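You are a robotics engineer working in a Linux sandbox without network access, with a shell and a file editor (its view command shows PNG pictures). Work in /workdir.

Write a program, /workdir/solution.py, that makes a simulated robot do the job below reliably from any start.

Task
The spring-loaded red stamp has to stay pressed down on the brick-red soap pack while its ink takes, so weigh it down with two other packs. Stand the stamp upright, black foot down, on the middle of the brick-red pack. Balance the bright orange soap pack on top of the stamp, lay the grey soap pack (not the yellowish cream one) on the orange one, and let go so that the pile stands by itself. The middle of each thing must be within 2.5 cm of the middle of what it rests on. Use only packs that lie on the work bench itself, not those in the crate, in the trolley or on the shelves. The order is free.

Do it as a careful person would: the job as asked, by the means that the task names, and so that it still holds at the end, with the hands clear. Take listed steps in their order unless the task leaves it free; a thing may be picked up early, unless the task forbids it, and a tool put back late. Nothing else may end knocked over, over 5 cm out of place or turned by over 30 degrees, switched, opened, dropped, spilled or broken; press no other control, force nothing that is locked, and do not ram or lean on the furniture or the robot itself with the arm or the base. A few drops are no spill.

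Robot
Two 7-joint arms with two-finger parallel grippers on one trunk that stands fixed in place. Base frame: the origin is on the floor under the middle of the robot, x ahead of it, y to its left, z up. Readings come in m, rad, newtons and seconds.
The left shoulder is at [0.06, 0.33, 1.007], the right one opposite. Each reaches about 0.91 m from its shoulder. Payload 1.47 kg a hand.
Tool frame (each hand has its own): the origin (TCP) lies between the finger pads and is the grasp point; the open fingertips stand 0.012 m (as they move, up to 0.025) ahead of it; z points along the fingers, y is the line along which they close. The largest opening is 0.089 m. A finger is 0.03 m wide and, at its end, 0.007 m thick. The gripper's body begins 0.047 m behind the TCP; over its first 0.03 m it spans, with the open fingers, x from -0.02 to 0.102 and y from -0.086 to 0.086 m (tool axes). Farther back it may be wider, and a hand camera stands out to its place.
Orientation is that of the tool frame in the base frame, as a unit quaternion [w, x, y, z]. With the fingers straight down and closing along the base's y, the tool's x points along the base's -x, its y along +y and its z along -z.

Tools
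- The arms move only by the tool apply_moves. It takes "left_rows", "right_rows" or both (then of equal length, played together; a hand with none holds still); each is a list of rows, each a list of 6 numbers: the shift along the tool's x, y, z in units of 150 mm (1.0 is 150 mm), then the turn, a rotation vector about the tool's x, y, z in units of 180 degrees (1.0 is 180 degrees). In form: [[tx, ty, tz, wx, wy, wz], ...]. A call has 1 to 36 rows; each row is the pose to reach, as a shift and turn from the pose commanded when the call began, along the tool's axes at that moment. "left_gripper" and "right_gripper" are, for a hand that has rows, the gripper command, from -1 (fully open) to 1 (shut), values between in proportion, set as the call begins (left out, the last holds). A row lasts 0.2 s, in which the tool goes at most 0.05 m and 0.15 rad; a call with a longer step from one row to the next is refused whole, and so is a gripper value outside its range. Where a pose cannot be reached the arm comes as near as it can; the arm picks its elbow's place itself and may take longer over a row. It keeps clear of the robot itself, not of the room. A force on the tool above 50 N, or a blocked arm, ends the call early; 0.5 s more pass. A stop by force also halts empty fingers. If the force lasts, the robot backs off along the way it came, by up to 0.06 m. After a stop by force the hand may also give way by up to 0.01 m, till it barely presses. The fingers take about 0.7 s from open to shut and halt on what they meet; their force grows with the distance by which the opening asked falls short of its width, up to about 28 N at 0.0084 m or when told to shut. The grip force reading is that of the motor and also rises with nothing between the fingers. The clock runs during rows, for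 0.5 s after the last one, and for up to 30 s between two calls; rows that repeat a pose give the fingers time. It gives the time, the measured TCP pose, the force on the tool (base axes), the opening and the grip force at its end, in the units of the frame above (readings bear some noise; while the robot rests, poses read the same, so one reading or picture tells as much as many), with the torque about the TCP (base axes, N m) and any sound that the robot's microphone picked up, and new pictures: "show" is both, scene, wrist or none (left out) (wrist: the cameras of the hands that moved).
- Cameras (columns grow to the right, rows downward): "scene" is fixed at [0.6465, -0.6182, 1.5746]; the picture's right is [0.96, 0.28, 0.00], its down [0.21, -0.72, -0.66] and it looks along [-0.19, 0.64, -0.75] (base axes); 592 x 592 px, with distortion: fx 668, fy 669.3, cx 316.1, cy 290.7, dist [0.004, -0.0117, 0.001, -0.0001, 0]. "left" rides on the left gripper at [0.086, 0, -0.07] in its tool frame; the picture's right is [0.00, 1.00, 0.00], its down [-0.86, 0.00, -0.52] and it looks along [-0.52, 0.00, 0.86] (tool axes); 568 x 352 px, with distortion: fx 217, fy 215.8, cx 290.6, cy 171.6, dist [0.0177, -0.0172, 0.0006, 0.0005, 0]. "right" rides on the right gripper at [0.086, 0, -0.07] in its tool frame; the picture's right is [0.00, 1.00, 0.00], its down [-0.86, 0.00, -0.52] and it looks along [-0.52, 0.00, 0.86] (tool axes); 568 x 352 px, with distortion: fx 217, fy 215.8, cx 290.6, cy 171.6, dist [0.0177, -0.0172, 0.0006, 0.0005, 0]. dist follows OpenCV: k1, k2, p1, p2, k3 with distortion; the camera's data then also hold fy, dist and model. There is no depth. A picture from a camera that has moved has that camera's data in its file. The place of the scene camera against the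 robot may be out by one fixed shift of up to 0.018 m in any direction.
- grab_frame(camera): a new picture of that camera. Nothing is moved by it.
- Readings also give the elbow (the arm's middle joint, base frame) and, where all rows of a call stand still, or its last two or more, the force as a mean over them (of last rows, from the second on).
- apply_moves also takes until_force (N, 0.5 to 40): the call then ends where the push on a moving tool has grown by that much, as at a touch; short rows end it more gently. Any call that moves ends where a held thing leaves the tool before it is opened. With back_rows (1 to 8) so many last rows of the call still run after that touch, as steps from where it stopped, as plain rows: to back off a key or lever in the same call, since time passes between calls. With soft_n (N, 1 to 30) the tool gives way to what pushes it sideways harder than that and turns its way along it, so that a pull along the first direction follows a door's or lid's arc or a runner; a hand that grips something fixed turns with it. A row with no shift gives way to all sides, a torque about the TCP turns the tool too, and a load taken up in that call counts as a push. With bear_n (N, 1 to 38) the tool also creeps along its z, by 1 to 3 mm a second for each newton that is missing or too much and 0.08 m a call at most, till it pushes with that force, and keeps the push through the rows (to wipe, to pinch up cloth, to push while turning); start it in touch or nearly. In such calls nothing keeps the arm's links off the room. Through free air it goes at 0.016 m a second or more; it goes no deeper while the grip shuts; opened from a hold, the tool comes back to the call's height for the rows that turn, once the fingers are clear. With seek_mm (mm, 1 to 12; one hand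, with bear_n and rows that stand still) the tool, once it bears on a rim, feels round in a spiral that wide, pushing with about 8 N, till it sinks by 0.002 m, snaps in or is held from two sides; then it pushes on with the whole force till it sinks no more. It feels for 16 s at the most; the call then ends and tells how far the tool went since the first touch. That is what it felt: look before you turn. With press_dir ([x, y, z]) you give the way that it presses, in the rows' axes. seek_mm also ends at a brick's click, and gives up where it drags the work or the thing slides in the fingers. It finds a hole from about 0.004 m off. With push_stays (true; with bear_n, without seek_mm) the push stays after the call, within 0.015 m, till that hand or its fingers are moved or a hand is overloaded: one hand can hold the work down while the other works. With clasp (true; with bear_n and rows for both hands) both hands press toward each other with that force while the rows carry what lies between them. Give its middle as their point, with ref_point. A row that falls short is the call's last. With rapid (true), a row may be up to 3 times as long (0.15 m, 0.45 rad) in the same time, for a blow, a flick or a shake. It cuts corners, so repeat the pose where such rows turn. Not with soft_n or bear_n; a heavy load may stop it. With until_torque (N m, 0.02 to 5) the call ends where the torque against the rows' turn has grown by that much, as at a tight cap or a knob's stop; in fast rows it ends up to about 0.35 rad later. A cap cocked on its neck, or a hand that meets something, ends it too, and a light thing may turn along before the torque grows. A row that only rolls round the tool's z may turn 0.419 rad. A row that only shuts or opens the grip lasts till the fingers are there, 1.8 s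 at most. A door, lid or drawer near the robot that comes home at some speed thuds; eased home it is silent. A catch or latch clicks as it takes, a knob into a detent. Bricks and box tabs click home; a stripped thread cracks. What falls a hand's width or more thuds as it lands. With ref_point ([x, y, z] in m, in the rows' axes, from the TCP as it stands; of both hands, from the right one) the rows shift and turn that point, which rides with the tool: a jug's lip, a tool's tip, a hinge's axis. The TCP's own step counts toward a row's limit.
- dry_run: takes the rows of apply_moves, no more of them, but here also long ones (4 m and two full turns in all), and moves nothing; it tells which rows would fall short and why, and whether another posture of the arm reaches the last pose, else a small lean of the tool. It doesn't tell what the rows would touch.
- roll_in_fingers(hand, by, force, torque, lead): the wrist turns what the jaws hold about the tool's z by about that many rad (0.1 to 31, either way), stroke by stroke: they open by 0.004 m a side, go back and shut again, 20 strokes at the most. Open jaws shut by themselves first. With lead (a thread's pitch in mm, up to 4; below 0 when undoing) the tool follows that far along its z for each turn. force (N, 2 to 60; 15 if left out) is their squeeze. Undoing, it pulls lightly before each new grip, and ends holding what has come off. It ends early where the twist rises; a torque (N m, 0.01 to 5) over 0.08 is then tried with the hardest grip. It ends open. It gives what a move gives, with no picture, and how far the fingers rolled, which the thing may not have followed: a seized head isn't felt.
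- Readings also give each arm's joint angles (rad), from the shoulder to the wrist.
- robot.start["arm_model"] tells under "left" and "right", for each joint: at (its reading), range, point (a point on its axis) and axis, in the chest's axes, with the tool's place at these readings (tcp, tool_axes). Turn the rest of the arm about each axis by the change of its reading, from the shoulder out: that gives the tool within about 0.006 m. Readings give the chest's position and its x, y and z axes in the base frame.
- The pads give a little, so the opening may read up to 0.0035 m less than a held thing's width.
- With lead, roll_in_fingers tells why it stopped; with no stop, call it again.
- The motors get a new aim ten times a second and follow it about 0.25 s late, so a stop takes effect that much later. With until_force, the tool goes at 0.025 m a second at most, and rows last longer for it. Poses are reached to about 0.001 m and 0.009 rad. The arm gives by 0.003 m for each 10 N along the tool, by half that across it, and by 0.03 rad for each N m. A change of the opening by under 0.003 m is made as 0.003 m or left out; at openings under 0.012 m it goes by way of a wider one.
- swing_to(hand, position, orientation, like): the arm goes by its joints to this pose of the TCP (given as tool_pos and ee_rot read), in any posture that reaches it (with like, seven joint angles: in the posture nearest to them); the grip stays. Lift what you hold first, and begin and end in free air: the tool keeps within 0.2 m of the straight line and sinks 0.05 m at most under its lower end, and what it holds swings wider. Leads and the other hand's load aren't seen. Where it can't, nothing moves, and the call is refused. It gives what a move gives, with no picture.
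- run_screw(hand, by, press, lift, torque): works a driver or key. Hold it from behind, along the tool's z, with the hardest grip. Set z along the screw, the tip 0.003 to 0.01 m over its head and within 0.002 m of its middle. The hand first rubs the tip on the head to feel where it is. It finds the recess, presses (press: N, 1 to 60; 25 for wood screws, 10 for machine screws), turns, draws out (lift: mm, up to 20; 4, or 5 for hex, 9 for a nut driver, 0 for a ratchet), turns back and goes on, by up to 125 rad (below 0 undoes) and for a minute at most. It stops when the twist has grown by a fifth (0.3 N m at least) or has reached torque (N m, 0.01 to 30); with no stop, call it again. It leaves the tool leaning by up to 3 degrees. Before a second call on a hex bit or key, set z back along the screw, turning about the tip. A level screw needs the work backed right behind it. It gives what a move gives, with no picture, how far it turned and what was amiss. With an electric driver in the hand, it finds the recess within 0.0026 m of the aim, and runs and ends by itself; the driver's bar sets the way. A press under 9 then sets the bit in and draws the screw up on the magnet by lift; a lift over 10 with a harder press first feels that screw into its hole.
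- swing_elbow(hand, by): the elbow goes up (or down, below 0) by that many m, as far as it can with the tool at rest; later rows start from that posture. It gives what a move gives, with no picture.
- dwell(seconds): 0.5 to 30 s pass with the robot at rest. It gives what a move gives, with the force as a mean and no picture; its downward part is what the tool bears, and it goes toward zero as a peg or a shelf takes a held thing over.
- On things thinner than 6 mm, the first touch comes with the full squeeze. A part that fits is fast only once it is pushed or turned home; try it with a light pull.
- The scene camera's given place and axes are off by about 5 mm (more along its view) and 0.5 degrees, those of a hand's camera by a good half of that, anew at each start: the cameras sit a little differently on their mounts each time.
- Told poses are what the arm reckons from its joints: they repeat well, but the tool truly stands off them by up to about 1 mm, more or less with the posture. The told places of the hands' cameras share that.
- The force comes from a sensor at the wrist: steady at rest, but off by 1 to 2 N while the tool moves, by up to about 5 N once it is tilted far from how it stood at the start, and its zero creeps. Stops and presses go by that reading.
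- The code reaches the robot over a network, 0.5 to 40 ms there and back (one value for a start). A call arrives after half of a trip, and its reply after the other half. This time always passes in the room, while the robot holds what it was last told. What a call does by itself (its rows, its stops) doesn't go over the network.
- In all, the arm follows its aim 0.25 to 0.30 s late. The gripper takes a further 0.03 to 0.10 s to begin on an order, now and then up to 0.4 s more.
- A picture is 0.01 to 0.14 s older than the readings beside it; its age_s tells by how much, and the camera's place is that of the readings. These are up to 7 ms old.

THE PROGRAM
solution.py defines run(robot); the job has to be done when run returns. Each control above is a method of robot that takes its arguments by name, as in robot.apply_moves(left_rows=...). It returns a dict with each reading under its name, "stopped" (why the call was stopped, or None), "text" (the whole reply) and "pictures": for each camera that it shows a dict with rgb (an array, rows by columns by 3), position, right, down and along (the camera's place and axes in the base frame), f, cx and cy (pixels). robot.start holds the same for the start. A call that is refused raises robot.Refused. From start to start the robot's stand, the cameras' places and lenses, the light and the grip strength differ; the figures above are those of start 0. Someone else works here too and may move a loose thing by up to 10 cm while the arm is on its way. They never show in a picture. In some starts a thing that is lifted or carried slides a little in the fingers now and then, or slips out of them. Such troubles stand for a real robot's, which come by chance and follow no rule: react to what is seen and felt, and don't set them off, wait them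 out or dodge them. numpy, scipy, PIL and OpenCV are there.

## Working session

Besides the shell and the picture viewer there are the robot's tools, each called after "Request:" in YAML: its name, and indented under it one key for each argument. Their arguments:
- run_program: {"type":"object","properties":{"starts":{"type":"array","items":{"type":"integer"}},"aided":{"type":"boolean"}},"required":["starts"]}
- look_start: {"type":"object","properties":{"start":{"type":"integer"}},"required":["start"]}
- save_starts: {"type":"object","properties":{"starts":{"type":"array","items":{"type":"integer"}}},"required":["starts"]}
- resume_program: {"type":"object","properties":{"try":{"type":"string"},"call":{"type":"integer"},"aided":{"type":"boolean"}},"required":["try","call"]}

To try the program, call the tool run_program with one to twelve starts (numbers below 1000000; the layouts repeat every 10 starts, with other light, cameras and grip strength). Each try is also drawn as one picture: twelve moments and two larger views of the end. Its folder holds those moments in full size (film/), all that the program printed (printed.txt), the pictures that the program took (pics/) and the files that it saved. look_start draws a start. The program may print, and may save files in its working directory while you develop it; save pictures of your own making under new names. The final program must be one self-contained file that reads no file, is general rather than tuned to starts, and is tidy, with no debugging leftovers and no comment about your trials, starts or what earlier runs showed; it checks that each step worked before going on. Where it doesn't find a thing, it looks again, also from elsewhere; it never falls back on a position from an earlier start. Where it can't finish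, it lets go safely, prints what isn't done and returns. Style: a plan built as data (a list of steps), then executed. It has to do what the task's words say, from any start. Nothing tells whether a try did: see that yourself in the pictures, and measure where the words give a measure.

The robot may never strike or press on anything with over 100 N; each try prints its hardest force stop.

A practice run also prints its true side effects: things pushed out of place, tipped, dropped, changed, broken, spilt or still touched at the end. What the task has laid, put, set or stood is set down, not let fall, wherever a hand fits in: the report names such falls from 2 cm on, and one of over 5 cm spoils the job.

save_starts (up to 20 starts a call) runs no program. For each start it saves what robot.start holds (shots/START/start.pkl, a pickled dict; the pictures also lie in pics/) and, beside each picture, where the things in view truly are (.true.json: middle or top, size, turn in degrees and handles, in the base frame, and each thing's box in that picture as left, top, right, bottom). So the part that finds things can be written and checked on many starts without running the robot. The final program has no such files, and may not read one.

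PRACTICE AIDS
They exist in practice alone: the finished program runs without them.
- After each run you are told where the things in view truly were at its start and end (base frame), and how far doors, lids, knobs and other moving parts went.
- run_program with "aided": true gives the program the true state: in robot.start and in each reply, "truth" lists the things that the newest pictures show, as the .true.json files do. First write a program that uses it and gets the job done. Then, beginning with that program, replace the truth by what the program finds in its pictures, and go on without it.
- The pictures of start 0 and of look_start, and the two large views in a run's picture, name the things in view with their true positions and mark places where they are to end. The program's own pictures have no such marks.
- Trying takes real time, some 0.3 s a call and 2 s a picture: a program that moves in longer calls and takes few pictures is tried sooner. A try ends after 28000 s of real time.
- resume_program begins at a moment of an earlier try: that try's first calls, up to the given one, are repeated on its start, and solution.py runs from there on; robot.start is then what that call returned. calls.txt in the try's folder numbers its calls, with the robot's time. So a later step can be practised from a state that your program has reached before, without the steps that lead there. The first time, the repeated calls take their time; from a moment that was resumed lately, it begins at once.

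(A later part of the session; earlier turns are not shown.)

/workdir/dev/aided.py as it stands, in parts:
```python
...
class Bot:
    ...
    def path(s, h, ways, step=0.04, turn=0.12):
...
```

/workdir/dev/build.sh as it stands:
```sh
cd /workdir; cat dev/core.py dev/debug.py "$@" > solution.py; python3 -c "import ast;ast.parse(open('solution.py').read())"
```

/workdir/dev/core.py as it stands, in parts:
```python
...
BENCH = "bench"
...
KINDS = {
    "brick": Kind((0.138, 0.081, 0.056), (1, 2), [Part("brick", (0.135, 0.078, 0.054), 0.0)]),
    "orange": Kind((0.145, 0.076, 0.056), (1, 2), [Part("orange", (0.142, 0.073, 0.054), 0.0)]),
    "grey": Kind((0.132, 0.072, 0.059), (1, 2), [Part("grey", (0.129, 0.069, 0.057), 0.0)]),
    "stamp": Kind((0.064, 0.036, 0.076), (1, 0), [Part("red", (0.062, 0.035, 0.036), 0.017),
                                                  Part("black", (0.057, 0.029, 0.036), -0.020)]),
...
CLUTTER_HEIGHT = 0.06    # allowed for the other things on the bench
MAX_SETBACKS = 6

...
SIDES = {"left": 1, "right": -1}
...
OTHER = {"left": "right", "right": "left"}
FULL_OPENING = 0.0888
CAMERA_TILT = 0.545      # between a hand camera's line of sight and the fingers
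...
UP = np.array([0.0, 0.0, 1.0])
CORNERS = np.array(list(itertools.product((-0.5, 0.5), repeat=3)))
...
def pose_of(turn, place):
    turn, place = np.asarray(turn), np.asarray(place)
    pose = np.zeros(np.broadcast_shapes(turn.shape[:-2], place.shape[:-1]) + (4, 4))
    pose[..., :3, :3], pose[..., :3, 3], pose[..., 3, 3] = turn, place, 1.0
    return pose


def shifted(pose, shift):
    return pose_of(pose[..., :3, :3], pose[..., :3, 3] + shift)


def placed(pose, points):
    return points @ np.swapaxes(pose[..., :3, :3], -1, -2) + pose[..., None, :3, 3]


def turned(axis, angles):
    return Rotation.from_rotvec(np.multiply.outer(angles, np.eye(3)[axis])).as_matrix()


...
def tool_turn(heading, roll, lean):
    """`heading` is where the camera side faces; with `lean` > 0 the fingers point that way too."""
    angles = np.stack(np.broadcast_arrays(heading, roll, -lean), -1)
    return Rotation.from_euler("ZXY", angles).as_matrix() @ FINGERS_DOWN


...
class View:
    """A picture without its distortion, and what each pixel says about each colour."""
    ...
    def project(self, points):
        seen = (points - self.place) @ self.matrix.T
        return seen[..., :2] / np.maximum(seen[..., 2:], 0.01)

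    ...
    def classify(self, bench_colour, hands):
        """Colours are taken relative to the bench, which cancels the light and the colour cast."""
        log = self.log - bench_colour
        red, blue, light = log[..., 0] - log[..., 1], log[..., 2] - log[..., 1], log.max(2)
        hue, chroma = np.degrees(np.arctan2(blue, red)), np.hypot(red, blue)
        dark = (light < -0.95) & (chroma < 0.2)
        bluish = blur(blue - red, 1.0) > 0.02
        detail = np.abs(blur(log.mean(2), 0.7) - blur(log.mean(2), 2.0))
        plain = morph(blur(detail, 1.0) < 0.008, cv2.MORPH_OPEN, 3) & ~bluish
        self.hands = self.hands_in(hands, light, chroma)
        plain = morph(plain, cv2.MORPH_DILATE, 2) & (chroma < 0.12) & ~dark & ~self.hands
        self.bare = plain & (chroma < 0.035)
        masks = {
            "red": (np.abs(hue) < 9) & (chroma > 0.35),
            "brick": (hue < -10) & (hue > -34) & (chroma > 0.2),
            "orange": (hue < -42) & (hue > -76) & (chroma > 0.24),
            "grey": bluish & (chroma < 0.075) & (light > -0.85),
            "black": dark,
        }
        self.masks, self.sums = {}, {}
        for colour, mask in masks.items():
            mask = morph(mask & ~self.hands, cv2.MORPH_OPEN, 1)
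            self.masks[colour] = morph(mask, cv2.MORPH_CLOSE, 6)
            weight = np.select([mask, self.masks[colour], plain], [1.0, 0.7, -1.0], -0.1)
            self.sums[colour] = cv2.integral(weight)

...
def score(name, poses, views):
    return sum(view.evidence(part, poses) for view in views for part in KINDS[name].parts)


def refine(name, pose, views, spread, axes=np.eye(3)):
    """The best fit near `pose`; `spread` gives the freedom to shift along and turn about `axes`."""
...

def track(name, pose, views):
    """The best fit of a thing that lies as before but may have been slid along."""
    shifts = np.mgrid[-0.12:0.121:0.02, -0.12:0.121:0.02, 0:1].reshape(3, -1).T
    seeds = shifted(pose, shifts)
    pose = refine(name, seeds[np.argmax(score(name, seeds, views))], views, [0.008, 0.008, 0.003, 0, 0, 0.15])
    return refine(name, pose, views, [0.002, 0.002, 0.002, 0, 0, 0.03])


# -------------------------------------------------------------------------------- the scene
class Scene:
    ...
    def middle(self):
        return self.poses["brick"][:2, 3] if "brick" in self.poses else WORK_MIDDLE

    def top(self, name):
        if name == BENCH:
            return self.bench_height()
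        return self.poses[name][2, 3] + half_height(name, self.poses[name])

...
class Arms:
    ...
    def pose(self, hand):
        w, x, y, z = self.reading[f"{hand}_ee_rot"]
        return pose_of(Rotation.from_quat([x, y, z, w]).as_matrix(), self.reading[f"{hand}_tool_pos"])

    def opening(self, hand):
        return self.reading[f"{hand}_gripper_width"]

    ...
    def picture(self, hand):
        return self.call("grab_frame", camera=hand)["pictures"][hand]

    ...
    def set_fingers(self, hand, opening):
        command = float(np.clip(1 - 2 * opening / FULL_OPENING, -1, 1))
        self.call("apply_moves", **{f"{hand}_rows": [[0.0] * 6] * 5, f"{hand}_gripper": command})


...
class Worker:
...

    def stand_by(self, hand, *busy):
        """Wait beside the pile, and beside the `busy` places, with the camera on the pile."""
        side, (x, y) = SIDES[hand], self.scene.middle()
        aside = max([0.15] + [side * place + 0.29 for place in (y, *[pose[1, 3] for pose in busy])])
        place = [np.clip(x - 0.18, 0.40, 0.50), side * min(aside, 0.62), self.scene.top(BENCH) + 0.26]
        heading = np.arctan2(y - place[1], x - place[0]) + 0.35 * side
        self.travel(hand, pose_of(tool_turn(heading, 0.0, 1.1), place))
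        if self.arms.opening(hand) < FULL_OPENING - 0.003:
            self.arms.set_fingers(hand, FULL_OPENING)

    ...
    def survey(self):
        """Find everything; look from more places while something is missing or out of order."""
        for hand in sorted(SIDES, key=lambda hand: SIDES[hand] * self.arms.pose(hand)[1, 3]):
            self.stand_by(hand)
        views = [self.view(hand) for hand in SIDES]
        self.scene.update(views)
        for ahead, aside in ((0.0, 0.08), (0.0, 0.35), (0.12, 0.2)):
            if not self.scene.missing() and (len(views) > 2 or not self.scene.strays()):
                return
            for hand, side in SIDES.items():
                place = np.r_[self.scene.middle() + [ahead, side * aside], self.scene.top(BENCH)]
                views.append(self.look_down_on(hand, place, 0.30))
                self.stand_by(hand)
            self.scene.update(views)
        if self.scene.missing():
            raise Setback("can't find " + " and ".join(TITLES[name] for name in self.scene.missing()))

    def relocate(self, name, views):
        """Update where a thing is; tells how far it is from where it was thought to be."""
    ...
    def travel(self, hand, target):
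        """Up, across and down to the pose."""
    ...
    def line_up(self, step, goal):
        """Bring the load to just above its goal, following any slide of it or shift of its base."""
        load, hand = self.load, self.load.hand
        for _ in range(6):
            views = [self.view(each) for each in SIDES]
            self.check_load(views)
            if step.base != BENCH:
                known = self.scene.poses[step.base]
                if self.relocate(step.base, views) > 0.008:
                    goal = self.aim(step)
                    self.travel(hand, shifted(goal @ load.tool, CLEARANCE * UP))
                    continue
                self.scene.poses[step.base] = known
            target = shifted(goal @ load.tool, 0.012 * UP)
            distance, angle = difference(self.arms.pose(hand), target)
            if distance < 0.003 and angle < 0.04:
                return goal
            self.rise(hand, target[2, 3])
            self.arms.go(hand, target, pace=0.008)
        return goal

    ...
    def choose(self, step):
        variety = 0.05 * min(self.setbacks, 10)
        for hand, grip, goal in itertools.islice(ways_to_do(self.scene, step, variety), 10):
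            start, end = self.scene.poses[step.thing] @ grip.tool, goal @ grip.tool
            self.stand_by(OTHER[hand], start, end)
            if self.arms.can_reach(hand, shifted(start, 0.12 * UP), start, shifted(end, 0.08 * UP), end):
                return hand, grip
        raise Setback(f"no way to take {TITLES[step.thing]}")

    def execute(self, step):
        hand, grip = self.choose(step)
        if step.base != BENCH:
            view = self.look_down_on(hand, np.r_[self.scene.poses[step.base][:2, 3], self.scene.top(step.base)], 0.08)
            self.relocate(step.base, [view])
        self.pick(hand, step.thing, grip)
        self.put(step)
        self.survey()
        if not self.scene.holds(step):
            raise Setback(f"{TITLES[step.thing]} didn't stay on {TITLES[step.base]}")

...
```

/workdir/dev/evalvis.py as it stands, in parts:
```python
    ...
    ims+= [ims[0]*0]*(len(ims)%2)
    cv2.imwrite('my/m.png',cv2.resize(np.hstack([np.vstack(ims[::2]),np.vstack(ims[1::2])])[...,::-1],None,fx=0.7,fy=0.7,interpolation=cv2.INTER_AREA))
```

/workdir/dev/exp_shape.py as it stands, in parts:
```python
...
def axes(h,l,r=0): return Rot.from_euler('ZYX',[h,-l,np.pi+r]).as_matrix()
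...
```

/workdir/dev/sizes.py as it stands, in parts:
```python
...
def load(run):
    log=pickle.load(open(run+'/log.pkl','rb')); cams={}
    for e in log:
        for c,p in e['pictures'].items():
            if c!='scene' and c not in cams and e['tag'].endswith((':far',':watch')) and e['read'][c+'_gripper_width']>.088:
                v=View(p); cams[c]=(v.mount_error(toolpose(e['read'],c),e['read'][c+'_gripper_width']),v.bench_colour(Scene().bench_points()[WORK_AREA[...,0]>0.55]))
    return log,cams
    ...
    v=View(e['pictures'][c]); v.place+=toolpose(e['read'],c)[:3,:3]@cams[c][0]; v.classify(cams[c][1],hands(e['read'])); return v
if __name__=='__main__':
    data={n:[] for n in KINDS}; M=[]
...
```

View /workdir/runs/007_start0/film.png

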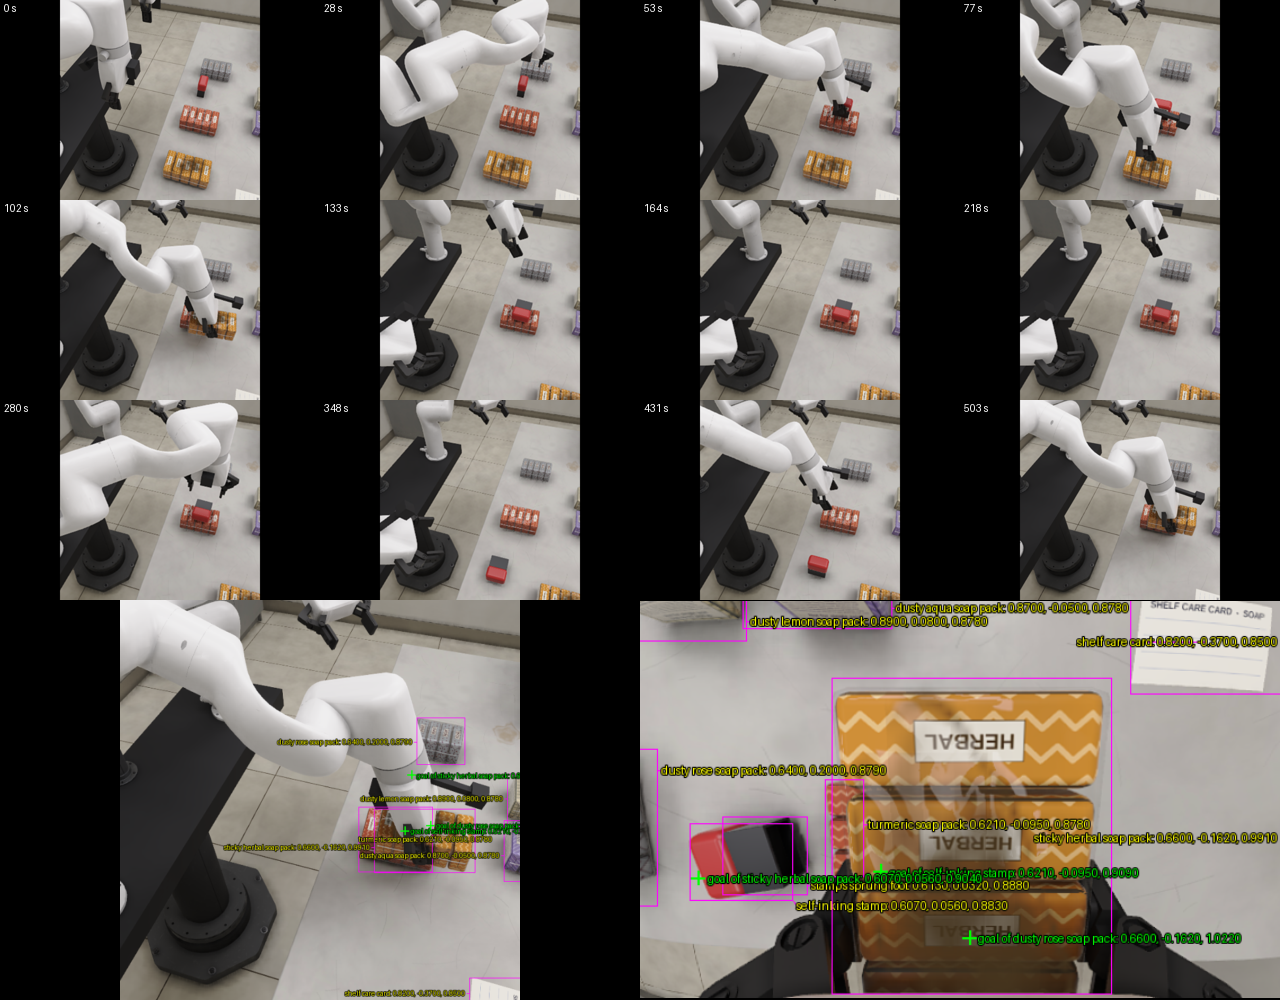

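```bash
cd /workdir; cat > dev/lib.py <<'E'
import sys, pickle, glob, time, numpy as np, cv2
sys.path.insert(0,'dev')
from core import *
import core
np.set_printoptions(precision=1,suppress=True,linewidth=180)
def toolpose(r,h):
    q=r[h+'_ee_rot']; return pose_of(Rotation.from_quat([*q[1:],q[0]]).as_matrix(),r[h+'_tool_pos'])
def truepose(n,t):
    c=np.array(t['centre']); R=turned(2,np.radians(t['yaw']-(0 if n=='stamp' else 90)))
    return pose_of(R,c-UP*(0.006 if n=='stamp' else 0))
def hands(r): return [(toolpose(r,h),r[h+'_gripper_width']) for h in('left','right')]
def err(a,b,axes=np.eye(3)):
    return np.r_[axes.T@(a[:3,3]-b[:3,3])*1000,np.degrees(axes.T@Rotation.from_matrix(a[:3,:3]@b[:3,:3].T).as_rotvec())]
def load(run):
    d=pickle.load(open(run+'/log.pkl','rb')); return d['log'],d['cams']
def mkview(e,cams):
    (c,p),=e['pictures'].items()
    v=View(p); v.place+=toolpose(e['read'],c)[:3,:3]@cams[c][0]; v.classify(cams[c][1],hands(e['read'])); v.cam=c; return v
COL={'red':(255,0,0),'brick':(170,80,40),'orange':(255,190,0),'grey':(90,140,255),'black':(0,0,0)}
def draw(v,poses={},label=''):
    im=v.rgb.astype(np.uint8).copy(); m=np.full_like(im,128)
    w=np.diff(np.diff(v.sums['red'],axis=0),axis=1); m[w<-.5]=220; m[v.bare]=255; m[v.hands]=(0,110,0)
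    for c,k in v.masks.items(): m[k]=COL[c]
    for x in(im,m):
        for n,pose in poses.items():
            for part in KINDS[n].parts:
                c=(v.project(placed(pose,CORNERS*part.size+UP*part.rise))*16).astype(np.int32)
                cv2.polylines(x,[cv2.convexHull(c)],True,(0,255,255),1,cv2.LINE_AA,4)
    cv2.putText(im,label,(3,14),0,0.5,(255,255,0),1)
    return np.hstack([im,m])
def save(ims,cols=1,scale=1.0):
    ims=list(ims); ims+=[ims[0]*0]*(-len(ims)%cols)
    W=np.vstack([np.hstack(ims[i:i+cols]) for i in range(0,len(ims),cols)])
    cv2.imwrite('my/m.png',cv2.resize(W[...,::-1],None,fx=scale,fy=scale,interpolation=cv2.INTER_AREA))
if __name__=='__main__':
    log,cams=load(sys.argv[1]); ns=[int(x) for x in sys.argv[2].split(',')]
    es=[min(log,key=lambda e:abs(e['n']-n)) for n in ns]
    nxt=lambda e: next((x for x in log if x['n']>e['n']+(1 if 'survey' in e['tag'] or 'line_up' in e['tag'] else 0)),e)
    save([draw(mkview(e,cams),nxt(e)['poses'] if len(sys.argv)>5 else {},f"{e['n']} {e['tag']}") for e in es],int(sys.argv[3]),float(sys.argv[4]))
E
python3 dev/lib.py runs/007_start0 5,6,29,72,111,112,55,127,241,256 2 0.85
```

```text
(no output)
```

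View /workdir/my/m.png

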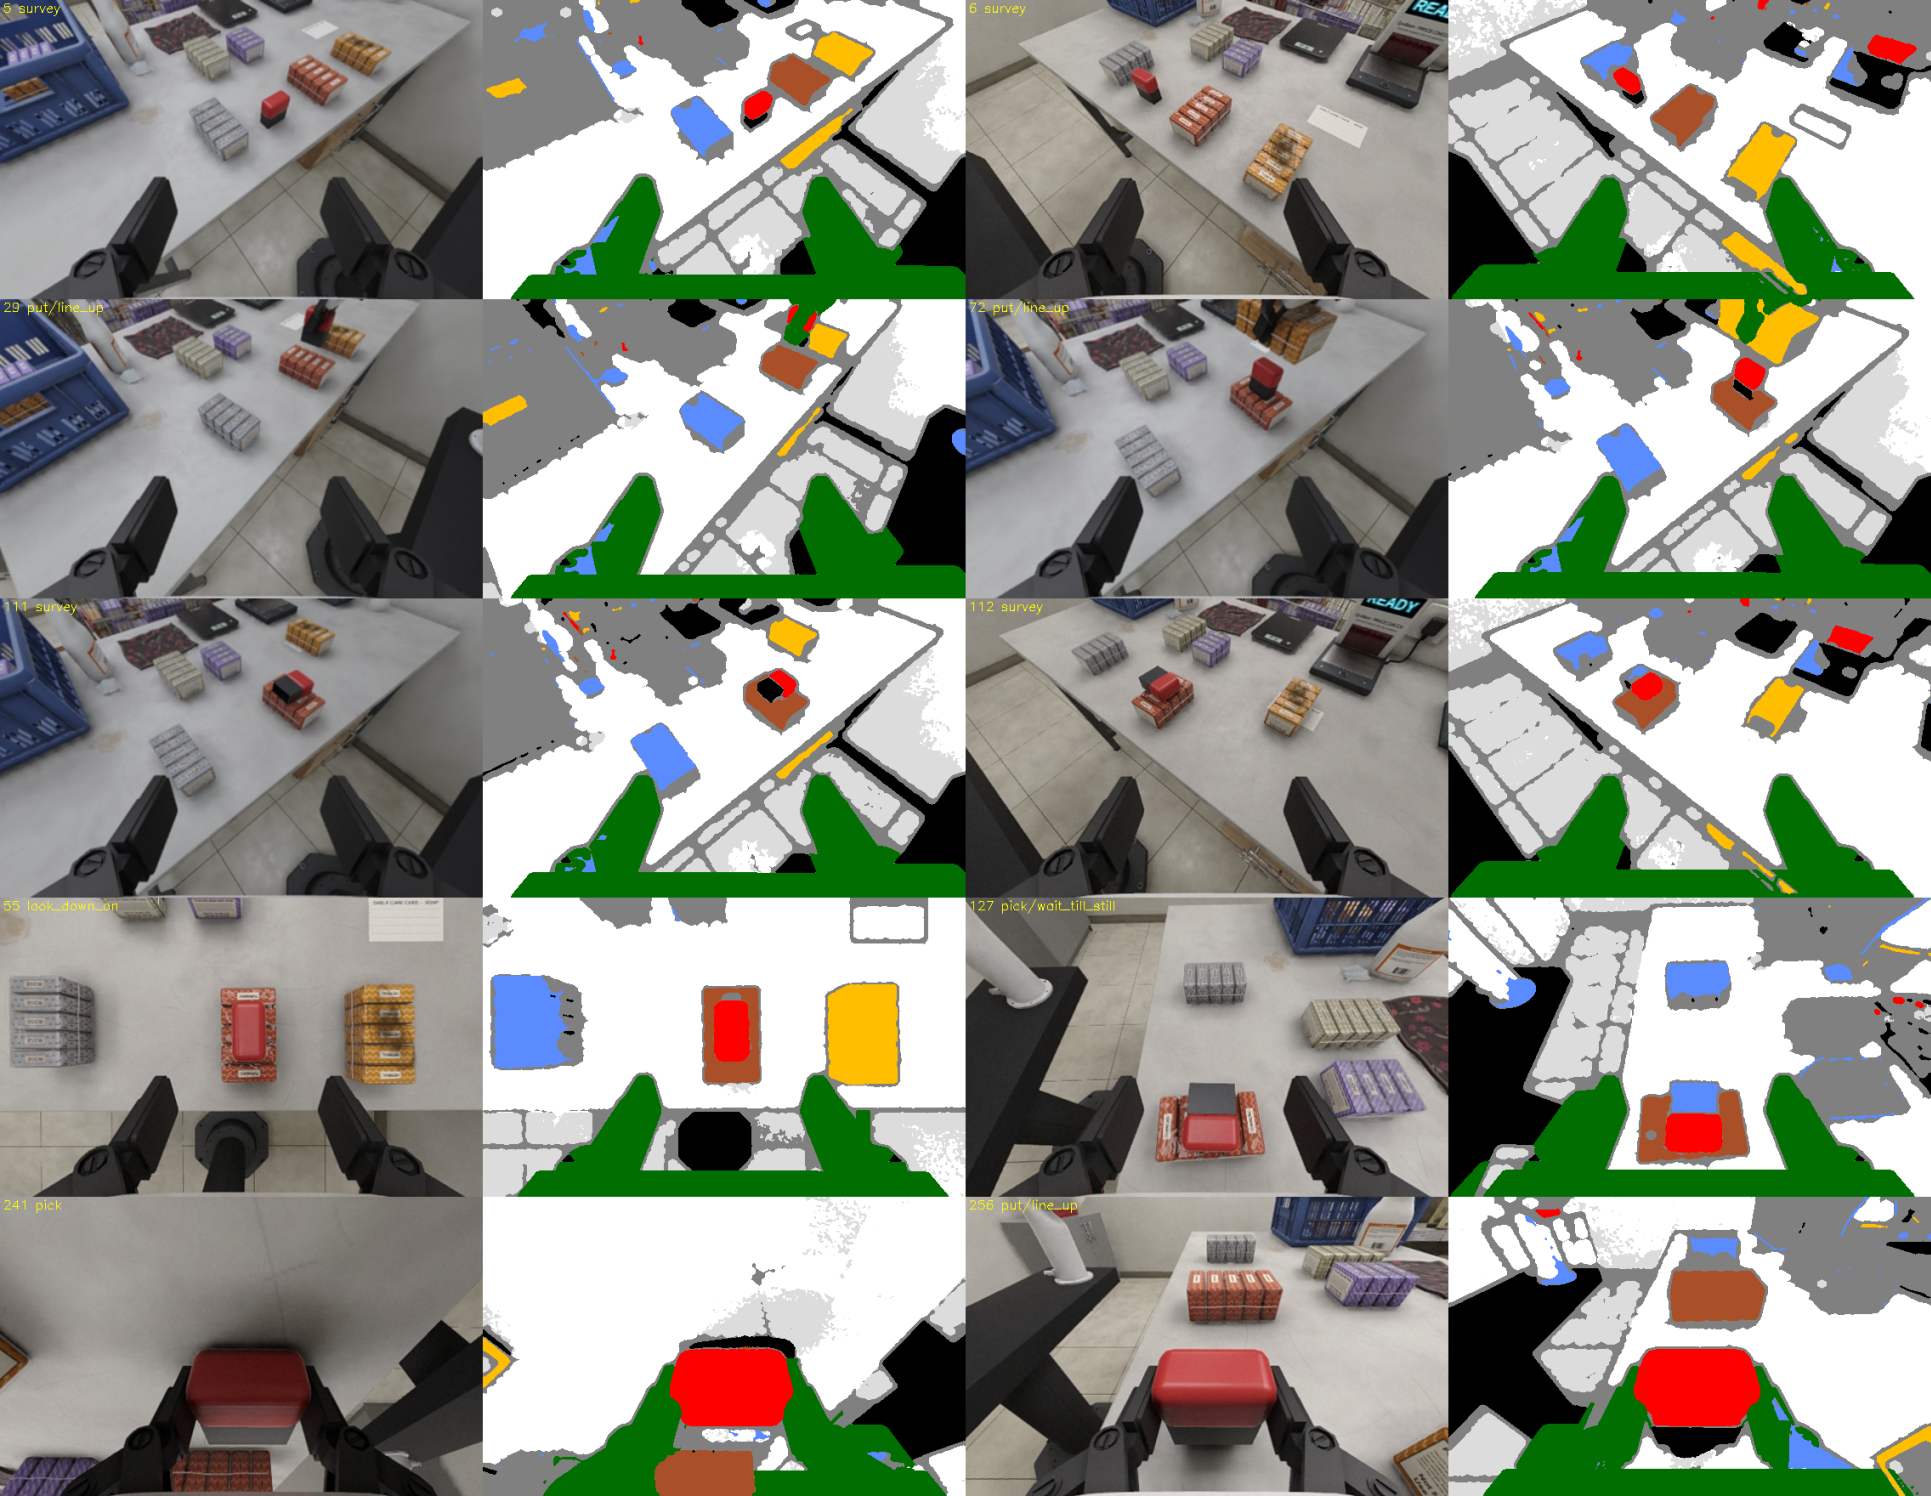

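```bash
cd /workdir; cat > dev/ed.py <<'E'
import sys,re
def sub(old,new,path='dev/core.py'):
    s=open(path).read(); assert s.count(old)==1,(s.count(old),old); open(path,'w').write(s.replace(old,new))
def func(name,new,path='dev/core.py',indent='    '):
    """replace a def (method if indent) by new text"""
    s=open(path).read()
    m=list(re.finditer(r'^'+indent+r'def '+name+r'\(.*?(?=^\s*?\n(?:'+(indent+r'\S|\n?\S' if indent else r'\n\S')+r')|\Z)',s,re.S|re.M)); assert len(m)==1,(name,len(m))
    open(path,'w').write(s[:m[0].start()]+new.strip('\n')+'\n'*bool(new.strip())+s[m[0].end()+(not new.strip()):])
E
python3 - <<'E'
import sys; sys.path.insert(0,'dev')
from ed import *
sub('''        dark = (light < -0.95) & (chroma < 0.2)
''','''        dark = (light < -0.55) & (chroma < 0.12) | (light < -1.1) & (chroma < 0.4)
''')
sub('''self.bare = plain & (chroma < 0.035)''','''self.bare = plain & (chroma < 0.035) & (light < 0.12)''')
func('track','''
def track(name, pose, views):
    """The best fit of a thing that lies as before but may have been slid along."""
    shifts = np.mgrid[-0.12:0.121:0.02, -0.12:0.121:0.02, 0:1].reshape(3, -1).T
    seeds = shifted(pose, shifts)
    pose = refine(name, seeds[np.argmax(score(name, seeds, views))], views, [0.008, 0.008, 0, 0, 0, 0.15])
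    return refine(name, pose, views, [0.002, 0.002, 0, 0, 0, 0.03])
''',indent='')
func('stand_by','''
    def stand_by(self, hand, height, target, *busy):
        """Wait beside the pile and the `busy` poses, `height` above the bench, looking at `target`."""
        side, (x, y) = SIDES[hand], self.scene.middle()
        aside = max([0.15] + [side * place + 0.29 for place in (y, *[pose[1, 3] for pose in busy])])
        place = np.array([np.clip(x - 0.18, 0.40, 0.50), side * min(aside, 0.62), self.scene.top(BENCH) + height])
        sight = target - place - 0.11 * UP
        lean = np.arctan2(np.hypot(*sight[:2]), -sight[2]) + CAMERA_TILT - 0.25
        self.travel(hand, pose_of(tool_turn(np.arctan2(sight[1], sight[0]), 0.0, min(lean, 1.4)), place))
        if self.arms.opening(hand) < FULL_OPENING - 0.003:
            self.arms.set_fingers(hand, FULL_OPENING)

    def stand_back(self, hand):
        target = np.r_[self.scene.middle() + [0, 0.12 * SIDES[hand]], self.scene.top(BENCH) + 0.15]
        self.stand_by(hand, 0.30, target)
''')
sub('''            self.stand_by(hand)
        views''','''            self.stand_back(hand)
        views''')
sub('''                self.stand_by(hand)
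            self.scene''','''                self.stand_back(hand)
            self.scene''')
sub("self.stand_by(OTHER[hand], start, end)","self.stand_by(OTHER[hand], 0.25, goal[:3, 3], start, end)")
sub('''                if self.relocate(step.base, views) > 0.008:''','''                if self.relocate(step.base, [views[hand == "left"]]) > 0.02:''')
sub("self.scene.top(step.base)], 0.08)","self.scene.top(step.base)], 0.12)")
sub("if distance < 0.003 and angle < 0.04:","if distance < 0.003 and angle < 0.06:")
sub("MAX_SETBACKS = 6","MAX_SETBACKS = 5")
E
bash dev/build.sh; rm -rf runs/002* runs/006*
```

```text
(no output)
```

Request:
run_program:
  starts: [0,1,2,3,4,5,6,7,8,9]
  aided: true

```text
start 0: the program ran to its end; ended at 415 s after 203 calls; force stops 0; side effects: none; picture: runs/008_start0/film.png
truly, at the start (base frame, m): self-inking stamp middle [0.6, 0.07, 0.894], turned 90.0 degrees; turmeric soap pack middle [0.62, -0.1, 0.878], turned 90.0 degrees; sticky herbal soap pack middle [0.62, -0.3, 0.878], turned 90.0 degrees; dusty rose soap pack middle [0.64, 0.2, 0.879], turned 90.0 degrees; stamp's sprung foot middle [0.6, 0.07, 0.869], slid to -0.0 (shut 0.0, open 0.012)
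truly, at the end (base frame, m): self-inking stamp middle [0.62, -0.1, 0.942], turned 1.0 degrees; turmeric soap pack middle [0.62, -0.1, 0.878], turned 90.0 degrees; sticky herbal soap pack middle [0.621, -0.098, 1.002], turned 84.0 degrees; dusty rose soap pack middle [0.64, 0.2, 0.879], turned 90.0 degrees; stamp's sprung foot middle [0.62, -0.1, 0.925], slid to 0.0081 (shut 0.0, open 0.012)
truly, parts that move: stamp's sprung foot slides from 0 (shut) to 12 (open) mm: -0 at the start, -0 to 8.9 on the way, 8.1 at the end; scan key slides from 0 (shut) to 2 (open) mm: -0 at the start, -0 to -0 on the way, -0 at the end
Setback: the orange pack didn't stay on the stamp.
Setback: no way to take the stamp.
Setback: no way to take the stamp.
Setback: no way to take the stamp.
Setback: no way to take the stamp.
Not done: the stamp is not on the brick-red pack.
Not done: the orange pack is not on the stamp.
Not done: the grey pack is not on the orange pack.

start 1: the program ran to its end; ended at 123 s after 83 calls; force stops 0; side effects: none; picture: runs/008_start1/film.png
truly, at the start (base frame, m): self-inking stamp middle [0.55, 0.17, 0.894], turned 90.0 degrees; turmeric soap pack middle [0.57, 0.0, 0.878], turned 90.0 degrees; sticky herbal soap pack middle [0.57, -0.2, 0.878], turned 90.0 degrees; dusty rose soap pack middle [0.59, 0.3, 0.879], turned 90.0 degrees; stamp's sprung foot middle [0.55, 0.17, 0.869], slid to -0.0 (shut 0.0, open 0.012)
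truly, at the end (base frame, m): self-inking stamp middle [0.571, 0.003, 0.95], turned -1.0 degrees; turmeric soap pack middle [0.571, 0.003, 0.878], turned 89.0 degrees; sticky herbal soap pack middle [0.572, -0.085, 0.888], turned 93.0 degrees; dusty rose soap pack middle [0.59, 0.3, 0.879], turned 90.0 degrees; stamp's sprung foot middle [0.571, 0.003, 0.925], slid to -0.0 (shut 0.0, open 0.012)
truly, parts that move: stamp's sprung foot slides from 0 (shut) to 12 (open) mm: -0 at the start, -0 to -0 on the way, -0 at the end
Setback: stopped in row 7 (right hand): the held thing left the tool; the commanded pose is now the measured one.
Setback: no way to take the orange pack.
Setback: no way to take the orange pack.
Setback: no way to take the orange pack.
Setback: no way to take the orange pack.
Not done: the orange pack is not on the stamp.
Not done: the grey pack is not on the orange pack.

start 2: the program ran to its end; ended at 262 s after 151 calls; force stops 0; side effects: none; picture: runs/008_start2/film.png
truly, at the start (base frame, m): self-inking stamp middle [0.55, 0.12, 0.894], turned 90.0 degrees; turmeric soap pack middle [0.57, -0.05, 0.878], turned 90.0 degrees; sticky herbal soap pack middle [0.57, -0.25, 0.878], turned 90.0 degrees; dusty rose soap pack middle [0.59, 0.25, 0.879], turned 90.0 degrees; stamp's sprung foot middle [0.55, 0.12, 0.869], slid to -0.0 (shut 0.0, open 0.012)
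truly, at the end (base frame, m): self-inking stamp middle [0.569, -0.049, 0.942], turned 1.0 degrees; turmeric soap pack middle [0.57, -0.05, 0.878], turned 90.0 degrees; sticky herbal soap pack middle [0.569, -0.048, 1.002], turned 91.0 degrees; dusty rose soap pack middle [0.59, 0.25, 0.879], turned 90.0 degrees; scan key middle [0.95, -0.37, 0.879], slid to -0.0 (shut 0.0, open 0.002); price checker middle [1.038, -0.37, 0.95], turned 90.0 degrees; shelf care card middle [0.77, -0.32, 0.85], turned -90.0 degrees; print key middle [0.886, -0.66, 0.956], slid to -0.0 (shut 0.0, open 0.002); kitchen scale tare button middle [1.014, -0.175, 0.869], slid to -0.0 (shut 0.0, open 0.002); price checker plug middle [1.192, -0.5, 0.955], turned -90.0 degrees; label printer lid middle [0.972, -0.7, 0.96], turned to -0.0 degrees (shut 0.0, open 105.0); stamp's sprung foot middle [0.569, -0.049, 0.925], slid to 0.0081 (shut 0.0, open 0.012); label printer middle [0.939, -0.7, 0.902], turned 90.0 degrees; price checker cord middle [1.162, -0.487, 0.873]; label printer plug middle [1.192, -0.64, 0.955], turned -90.0 degrees; kitchen scale middle [1.1, -0.12, 0.859], turned -90.0 degrees
truly, parts that move: stamp's sprung foot slides from 0 (shut) to 12 (open) mm: -0 at the start, -0 to 9.4 on the way, 8.1 at the end; scan key slides from 0 (shut) to 2 (open) mm: -0 at the start, -0 to -0 on the way, -0 at the end; kitchen scale tare button slides from 0 (shut) to 2 (open) mm: -0 at the start, -0 to -0 on the way, -0 at the end; print key slides from 0 (shut) to 2 (open) mm: -0 at the start, -0 to -0 on the way, -0 at the end; label printer lid turns from 0 (shut) to 105 (open) degrees: -0 at the start, -0 to -0 on the way, -0 at the end
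Setback: the orange pack didn't stay on the stamp.
Setback: no way to take the stamp.
Setback: no way to take the stamp.
Setback: no way to take the stamp.
Setback: the stamp is no longer where it was.
Not done: the stamp is not on the brick-red pack.
Not done: the orange pack is not on the stamp.
Not done: the grey pack is not on the orange pack.

start 3: the program ran to its end; ended at 287 s after 164 calls; force stops 0; side effects: none; picture: runs/008_start3/film.png
truly, at the start (base frame, m): self-inking stamp middle [0.6, 0.07, 0.894], turned 90.0 degrees; turmeric soap pack middle [0.62, -0.1, 0.878], turned 90.0 degrees; sticky herbal soap pack middle [0.62, -0.3, 0.878], turned 90.0 degrees; dusty rose soap pack middle [0.64, 0.2, 0.879], turned 90.0 degrees; stamp's sprung foot middle [0.6, 0.07, 0.869], slid to -0.0 (shut 0.0, open 0.012)
truly, at the end (base frame, m): self-inking stamp middle [0.62, -0.1, 0.942], turned 0.0 degrees; turmeric soap pack middle [0.62, -0.1, 0.878], turned 90.0 degrees; sticky herbal soap pack middle [0.621, -0.101, 1.002], turned 89.0 degrees; dusty rose soap pack middle [0.64, 0.2, 0.879], turned 90.0 degrees; stamp's sprung foot middle [0.62, -0.1, 0.925], slid to 0.008 (shut 0.0, open 0.012)
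truly, parts that move: stamp's sprung foot slides from 0 (shut) to 12 (open) mm: -0 at the start, -0 to 8.6 on the way, 8 at the end; scan key slides from 0 (shut) to 2 (open) mm: -0 at the start, -0 to -0 on the way, -0 at the end
Setback: the orange pack has moved.
Setback: the orange pack didn't stay on the stamp.
Setback: no way to take the stamp.
Setback: no way to take the stamp.
Setback: no way to take the stamp.
Not done: the stamp is not on the brick-red pack.
Not done: the orange pack is not on the stamp.
Not done: the grey pack is not on the orange pack.

start 4: the program ran to its end; ended at 342 s after 177 calls; force stops 0; side effects: none; picture: runs/008_start4/film.png
truly, at the start (base frame, m): self-inking stamp middle [0.55, 0.17, 0.894], turned 90.0 degrees; turmeric soap pack middle [0.57, 0.0, 0.878], turned 90.0 degrees; sticky herbal soap pack middle [0.57, -0.2, 0.878], turned 90.0 degrees; dusty rose soap pack middle [0.59, 0.3, 0.879], turned 90.0 degrees; stamp's sprung foot middle [0.55, 0.17, 0.869], slid to -0.0 (shut 0.0, open 0.012)
truly, at the end (base frame, m): self-inking stamp middle [0.571, 0.0, 0.941], turned 1.0 degrees; turmeric soap pack middle [0.57, 0.0, 0.878], turned 90.0 degrees; sticky herbal soap pack middle [0.573, 0.0, 1.001], turned 91.0 degrees; dusty rose soap pack middle [0.59, 0.3, 0.879], turned 90.0 degrees; stamp's sprung foot middle [0.571, 0.0, 0.925], slid to 0.0085 (shut 0.0, open 0.012)
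truly, parts that move: stamp's sprung foot slides from 0 (shut) to 12 (open) mm: -0 at the start, -0 to 8.5 on the way, 8.5 at the end; scan key slides from 0 (shut) to 2 (open) mm: -0 at the start, -0 to -0 on the way, -0 at the end; print key slides from 0 (shut) to 2 (open) mm: -0 at the start, -0 to -0 on the way, -0 at the end
Setback: the orange pack has moved.
Setback: the orange pack didn't stay on the stamp.
Setback: no way to take the stamp.
Setback: the stamp is no longer where it was.
Setback: no way to take the stamp.
Not done: the stamp is not on the brick-red pack.
Not done: the orange pack is not on the stamp.
Not done: the grey pack is not on the orange pack.

start 5: the program ran to its end; ended at 737 s after 460 calls; force stops 0; side effects: stamp tipped; stamp is still touched; picture: runs/008_start5/film.png
truly, at the start (base frame, m): self-inking stamp middle [0.55, 0.12, 0.894], turned 90.0 degrees; turmeric soap pack middle [0.57, -0.05, 0.878], turned 90.0 degrees; sticky herbal soap pack middle [0.57, -0.25, 0.878], turned 90.0 degrees; dusty rose soap pack middle [0.59, 0.25, 0.879], turned 90.0 degrees; stamp's sprung foot middle [0.55, 0.12, 0.869], slid to -0.0 (shut 0.0, open 0.012)
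truly, at the end (base frame, m): self-inking stamp middle [0.573, -0.165, 0.888], turned 14.0 degrees; turmeric soap pack middle [0.57, -0.05, 0.878], turned 90.0 degrees; sticky herbal soap pack middle [0.539, -0.349, 0.878], turned 90.0 degrees; dusty rose soap pack middle [0.59, 0.25, 0.879], turned 90.0 degrees; stamp's sprung foot middle [0.579, -0.19, 0.888], slid to -0.0 (shut 0.0, open 0.012); shelf care card middle [0.77, -0.32, 0.85], turned -90.0 degrees; dusty aqua soap pack middle [0.82, 0.0, 0.878], turned 90.0 degrees; dusty lemon soap pack middle [0.84, 0.13, 0.878], turned 90.0 degrees; scan key middle [0.95, -0.37, 0.879], slid to -0.0 (shut 0.0, open 0.002); kitchen scale tare button middle [1.014, -0.175, 0.869], slid to -0.0 (shut 0.0, open 0.002)
truly, parts that move: stamp's sprung foot slides from 0 (shut) to 12 (open) mm: -0 at the start, -0 to 8.6 on the way, -0 at the end; scan key slides from 0 (shut) to 2 (open) mm: -0 at the start, -0 to -0 on the way, -0 at the end; kitchen scale tare button slides from 0 (shut) to 2 (open) mm: -0 at the start, -0 to -0 on the way, -0 at the end
Setback: the orange pack didn't stay on the stamp.
Setback: the orange pack didn't stay on the stamp.
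Setback: the right hand fell short of its aim.
Setback: no way to set the stamp down as it is held.
Setback: no way to set the stamp down as it is held.
Not done: the stamp is not on the brick-red pack.
Not done: the orange pack is not on the stamp.
Not done: the grey pack is not on the orange pack.

start 6: the program ran to its end; ended at 423 s after 235 calls; force stops 0; side effects: stamp tipped; stamp is still touched; picture: runs/008_start6/film.png
truly, at the start (base frame, m): self-inking stamp middle [0.6, 0.07, 0.894], turned 90.0 degrees; turmeric soap pack middle [0.62, -0.1, 0.878], turned 90.0 degrees; sticky herbal soap pack middle [0.62, -0.3, 0.878], turned 90.0 degrees; dusty rose soap pack middle [0.64, 0.2, 0.879], turned 90.0 degrees; stamp's sprung foot middle [0.6, 0.07, 0.869], slid to -0.0 (shut 0.0, open 0.012)
truly, at the end (base frame, m): self-inking stamp middle [0.617, -0.223, 0.888], turned -30.0 degrees; turmeric soap pack middle [0.62, -0.1, 0.878], turned 90.0 degrees; sticky herbal soap pack middle [0.576, -0.321, 0.878], turned 68.0 degrees; dusty rose soap pack middle [0.64, 0.2, 0.879], turned 90.0 degrees; stamp's sprung foot middle [0.605, -0.245, 0.888], slid to -0.0 (shut 0.0, open 0.012); shelf care card middle [0.82, -0.37, 0.85], turned -90.0 degrees; dusty aqua soap pack middle [0.87, -0.05, 0.878], turned 90.0 degrees; dusty lemon soap pack middle [0.89, 0.08, 0.878], turned 90.0 degrees; scan key middle [1.0, -0.42, 0.879], slid to -0.0 (shut 0.0, open 0.002)
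truly, parts that move: stamp's sprung foot slides from 0 (shut) to 12 (open) mm: -0 at the start, -0 to 10.4 on the way, -0 at the end; scan key slides from 0 (shut) to 2 (open) mm: -0 at the start, -0 to -0 on the way, -0 at the end
Setback: the orange pack didn't stay on the stamp.
Setback: no way to take the stamp.
Setback: the right hand fell short of its aim.
Setback: no way to set the stamp down as it is held.
Setback: no way to set the stamp down as it is held.
Not done: the stamp is not on the brick-red pack.
Not done: the orange pack is not on the stamp.
Not done: the grey pack is not on the orange pack.

start 7: the program ran to its end; ended at 644 s after 404 calls; force stops 0; side effects: stamp tipped; stamp is still touched; picture: runs/008_start7/film.png
truly, at the start (base frame, m): self-inking stamp middle [0.55, 0.17, 0.894], turned 90.0 degrees; turmeric soap pack middle [0.57, 0.0, 0.878], turned 90.0 degrees; sticky herbal soap pack middle [0.57, -0.2, 0.878], turned 90.0 degrees; dusty rose soap pack middle [0.59, 0.3, 0.879], turned 90.0 degrees; stamp's sprung foot middle [0.55, 0.17, 0.869], slid to -0.0 (shut 0.0, open 0.012)
truly, at the end (base frame, m): self-inking stamp middle [0.573, -0.113, 0.888], turned -15.0 degrees; turmeric soap pack middle [0.57, 0.0, 0.878], turned 90.0 degrees; sticky herbal soap pack middle [0.559, -0.249, 0.878], turned 74.0 degrees; dusty rose soap pack middle [0.59, 0.3, 0.879], turned 90.0 degrees; stamp's sprung foot middle [0.567, -0.137, 0.888], slid to -0.0 (shut 0.0, open 0.012); shelf care card middle [0.77, -0.27, 0.85], turned -90.0 degrees; dusty aqua soap pack middle [0.82, 0.05, 0.878], turned 90.0 degrees; dusty lemon soap pack middle [0.84, 0.18, 0.878], turned 90.0 degrees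; scan key middle [0.95, -0.32, 0.879], slid to -0.0 (shut 0.0, open 0.002)
truly, parts that move: stamp's sprung foot slides from 0 (shut) to 12 (open) mm: -0 at the start, -0 to 8.4 on the way, -0 at the end; scan key slides from 0 (shut) to 2 (open) mm: -0 at the start, -0 to -0 on the way, -0 at the end
Setback: the orange pack didn't stay on the stamp.
Setback: the orange pack didn't stay on the stamp.
Setback: the right hand fell short of its aim.
Setback: no way to set the stamp down as it is held.
Setback: no way to set the stamp down as it is held.
Not done: the stamp is not on the brick-red pack.
Not done: the orange pack is not on the stamp.
Not done: the grey pack is not on the orange pack.

start 8: the program ran to its end; ended at 746 s after 476 calls; force stops 0; side effects: dusty herb is still touched; picture: runs/008_start8/film.png
truly, at the start (base frame, m): self-inking stamp middle [0.55, 0.12, 0.894], turned 90.0 degrees; turmeric soap pack middle [0.57, -0.05, 0.878], turned 90.0 degrees; sticky herbal soap pack middle [0.57, -0.25, 0.878], turned 90.0 degrees; dusty rose soap pack middle [0.59, 0.25, 0.879], turned 90.0 degrees; stamp's sprung foot middle [0.55, 0.12, 0.869], slid to -0.0 (shut 0.0, open 0.012)
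truly, at the end (base frame, m): self-inking stamp middle [0.57, -0.049, 0.95], turned 0.0 degrees; turmeric soap pack middle [0.57, -0.05, 0.878], turned 90.0 degrees; sticky herbal soap pack middle [0.566, -0.038, 1.024], turned 64.0 degrees; dusty rose soap pack middle [0.59, 0.25, 0.879], turned 90.0 degrees; stamp's sprung foot middle [0.57, -0.049, 0.925], slid to -0.0 (shut 0.0, open 0.012); dusty aqua soap pack middle [0.82, 0.0, 0.878], turned 90.0 degrees; dusty lemon soap pack middle [0.84, 0.13, 0.878], turned 90.0 degrees; shelf care card middle [0.77, -0.32, 0.85], turned -90.0 degrees
truly, parts that move: stamp's sprung foot slides from 0 (shut) to 12 (open) mm: -0 at the start, -0 to 9.7 on the way, -0 at the end; scan key slides from 0 (shut) to 2 (open) mm: -0 at the start, -0 to -0 on the way, -0 at the end
Setback: the orange pack didn't stay on the stamp.
Setback: the orange pack didn't stay on the stamp.
Setback: no way to take the stamp.
Setback: stopped in row 7 (right hand): the held thing left the tool; the commanded pose is now the measured one.
Setback: the stamp is no longer where it was.
Not done: the grey pack is not on the orange pack.

start 9: the program ran to its end; ended at 624 s after 380 calls; force stops 0; side effects: none; picture: runs/008_start9/film.png
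truly, at the start (base frame, m): self-inking stamp middle [0.6, 0.07, 0.894], turned 90.0 degrees; turmeric soap pack middle [0.62, -0.1, 0.878], turned 90.0 degrees; sticky herbal soap pack middle [0.62, -0.3, 0.878], turned 90.0 degrees; dusty rose soap pack middle [0.64, 0.2, 0.879], turned 90.0 degrees; stamp's sprung foot middle [0.6, 0.07, 0.869], slid to -0.0 (shut 0.0, open 0.012)
truly, at the end (base frame, m): self-inking stamp middle [0.619, -0.097, 0.942], turned 0.0 degrees; turmeric soap pack middle [0.62, -0.1, 0.878], turned 90.0 degrees; sticky herbal soap pack middle [0.622, -0.096, 1.002], turned 88.0 degrees; dusty rose soap pack middle [0.64, 0.2, 0.879], turned 90.0 degrees; stamp's sprung foot middle [0.619, -0.097, 0.925], slid to 0.0084 (shut 0.0, open 0.012)
truly, parts that move: stamp's sprung foot slides from 0 (shut) to 12 (open) mm: -0 at the start, -0 to 8.9 on the way, 8.4 at the end; scan key slides from 0 (shut) to 2 (open) mm: -0 at the start, -0 to -0 on the way, -0 at the end
Setback: the orange pack didn't stay on the stamp.
Setback: no way to take the stamp.
Setback: stopped in row 4 (right hand): the held thing left the tool; the commanded pose is now the measured one.
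Setback: the orange pack didn't stay on the stamp.
Setback: no way to take the stamp.
Not done: the stamp is not on the brick-red pack.
Not done: the orange pack is not on the stamp.
Not done: the grey pack is not on the orange pack.
```

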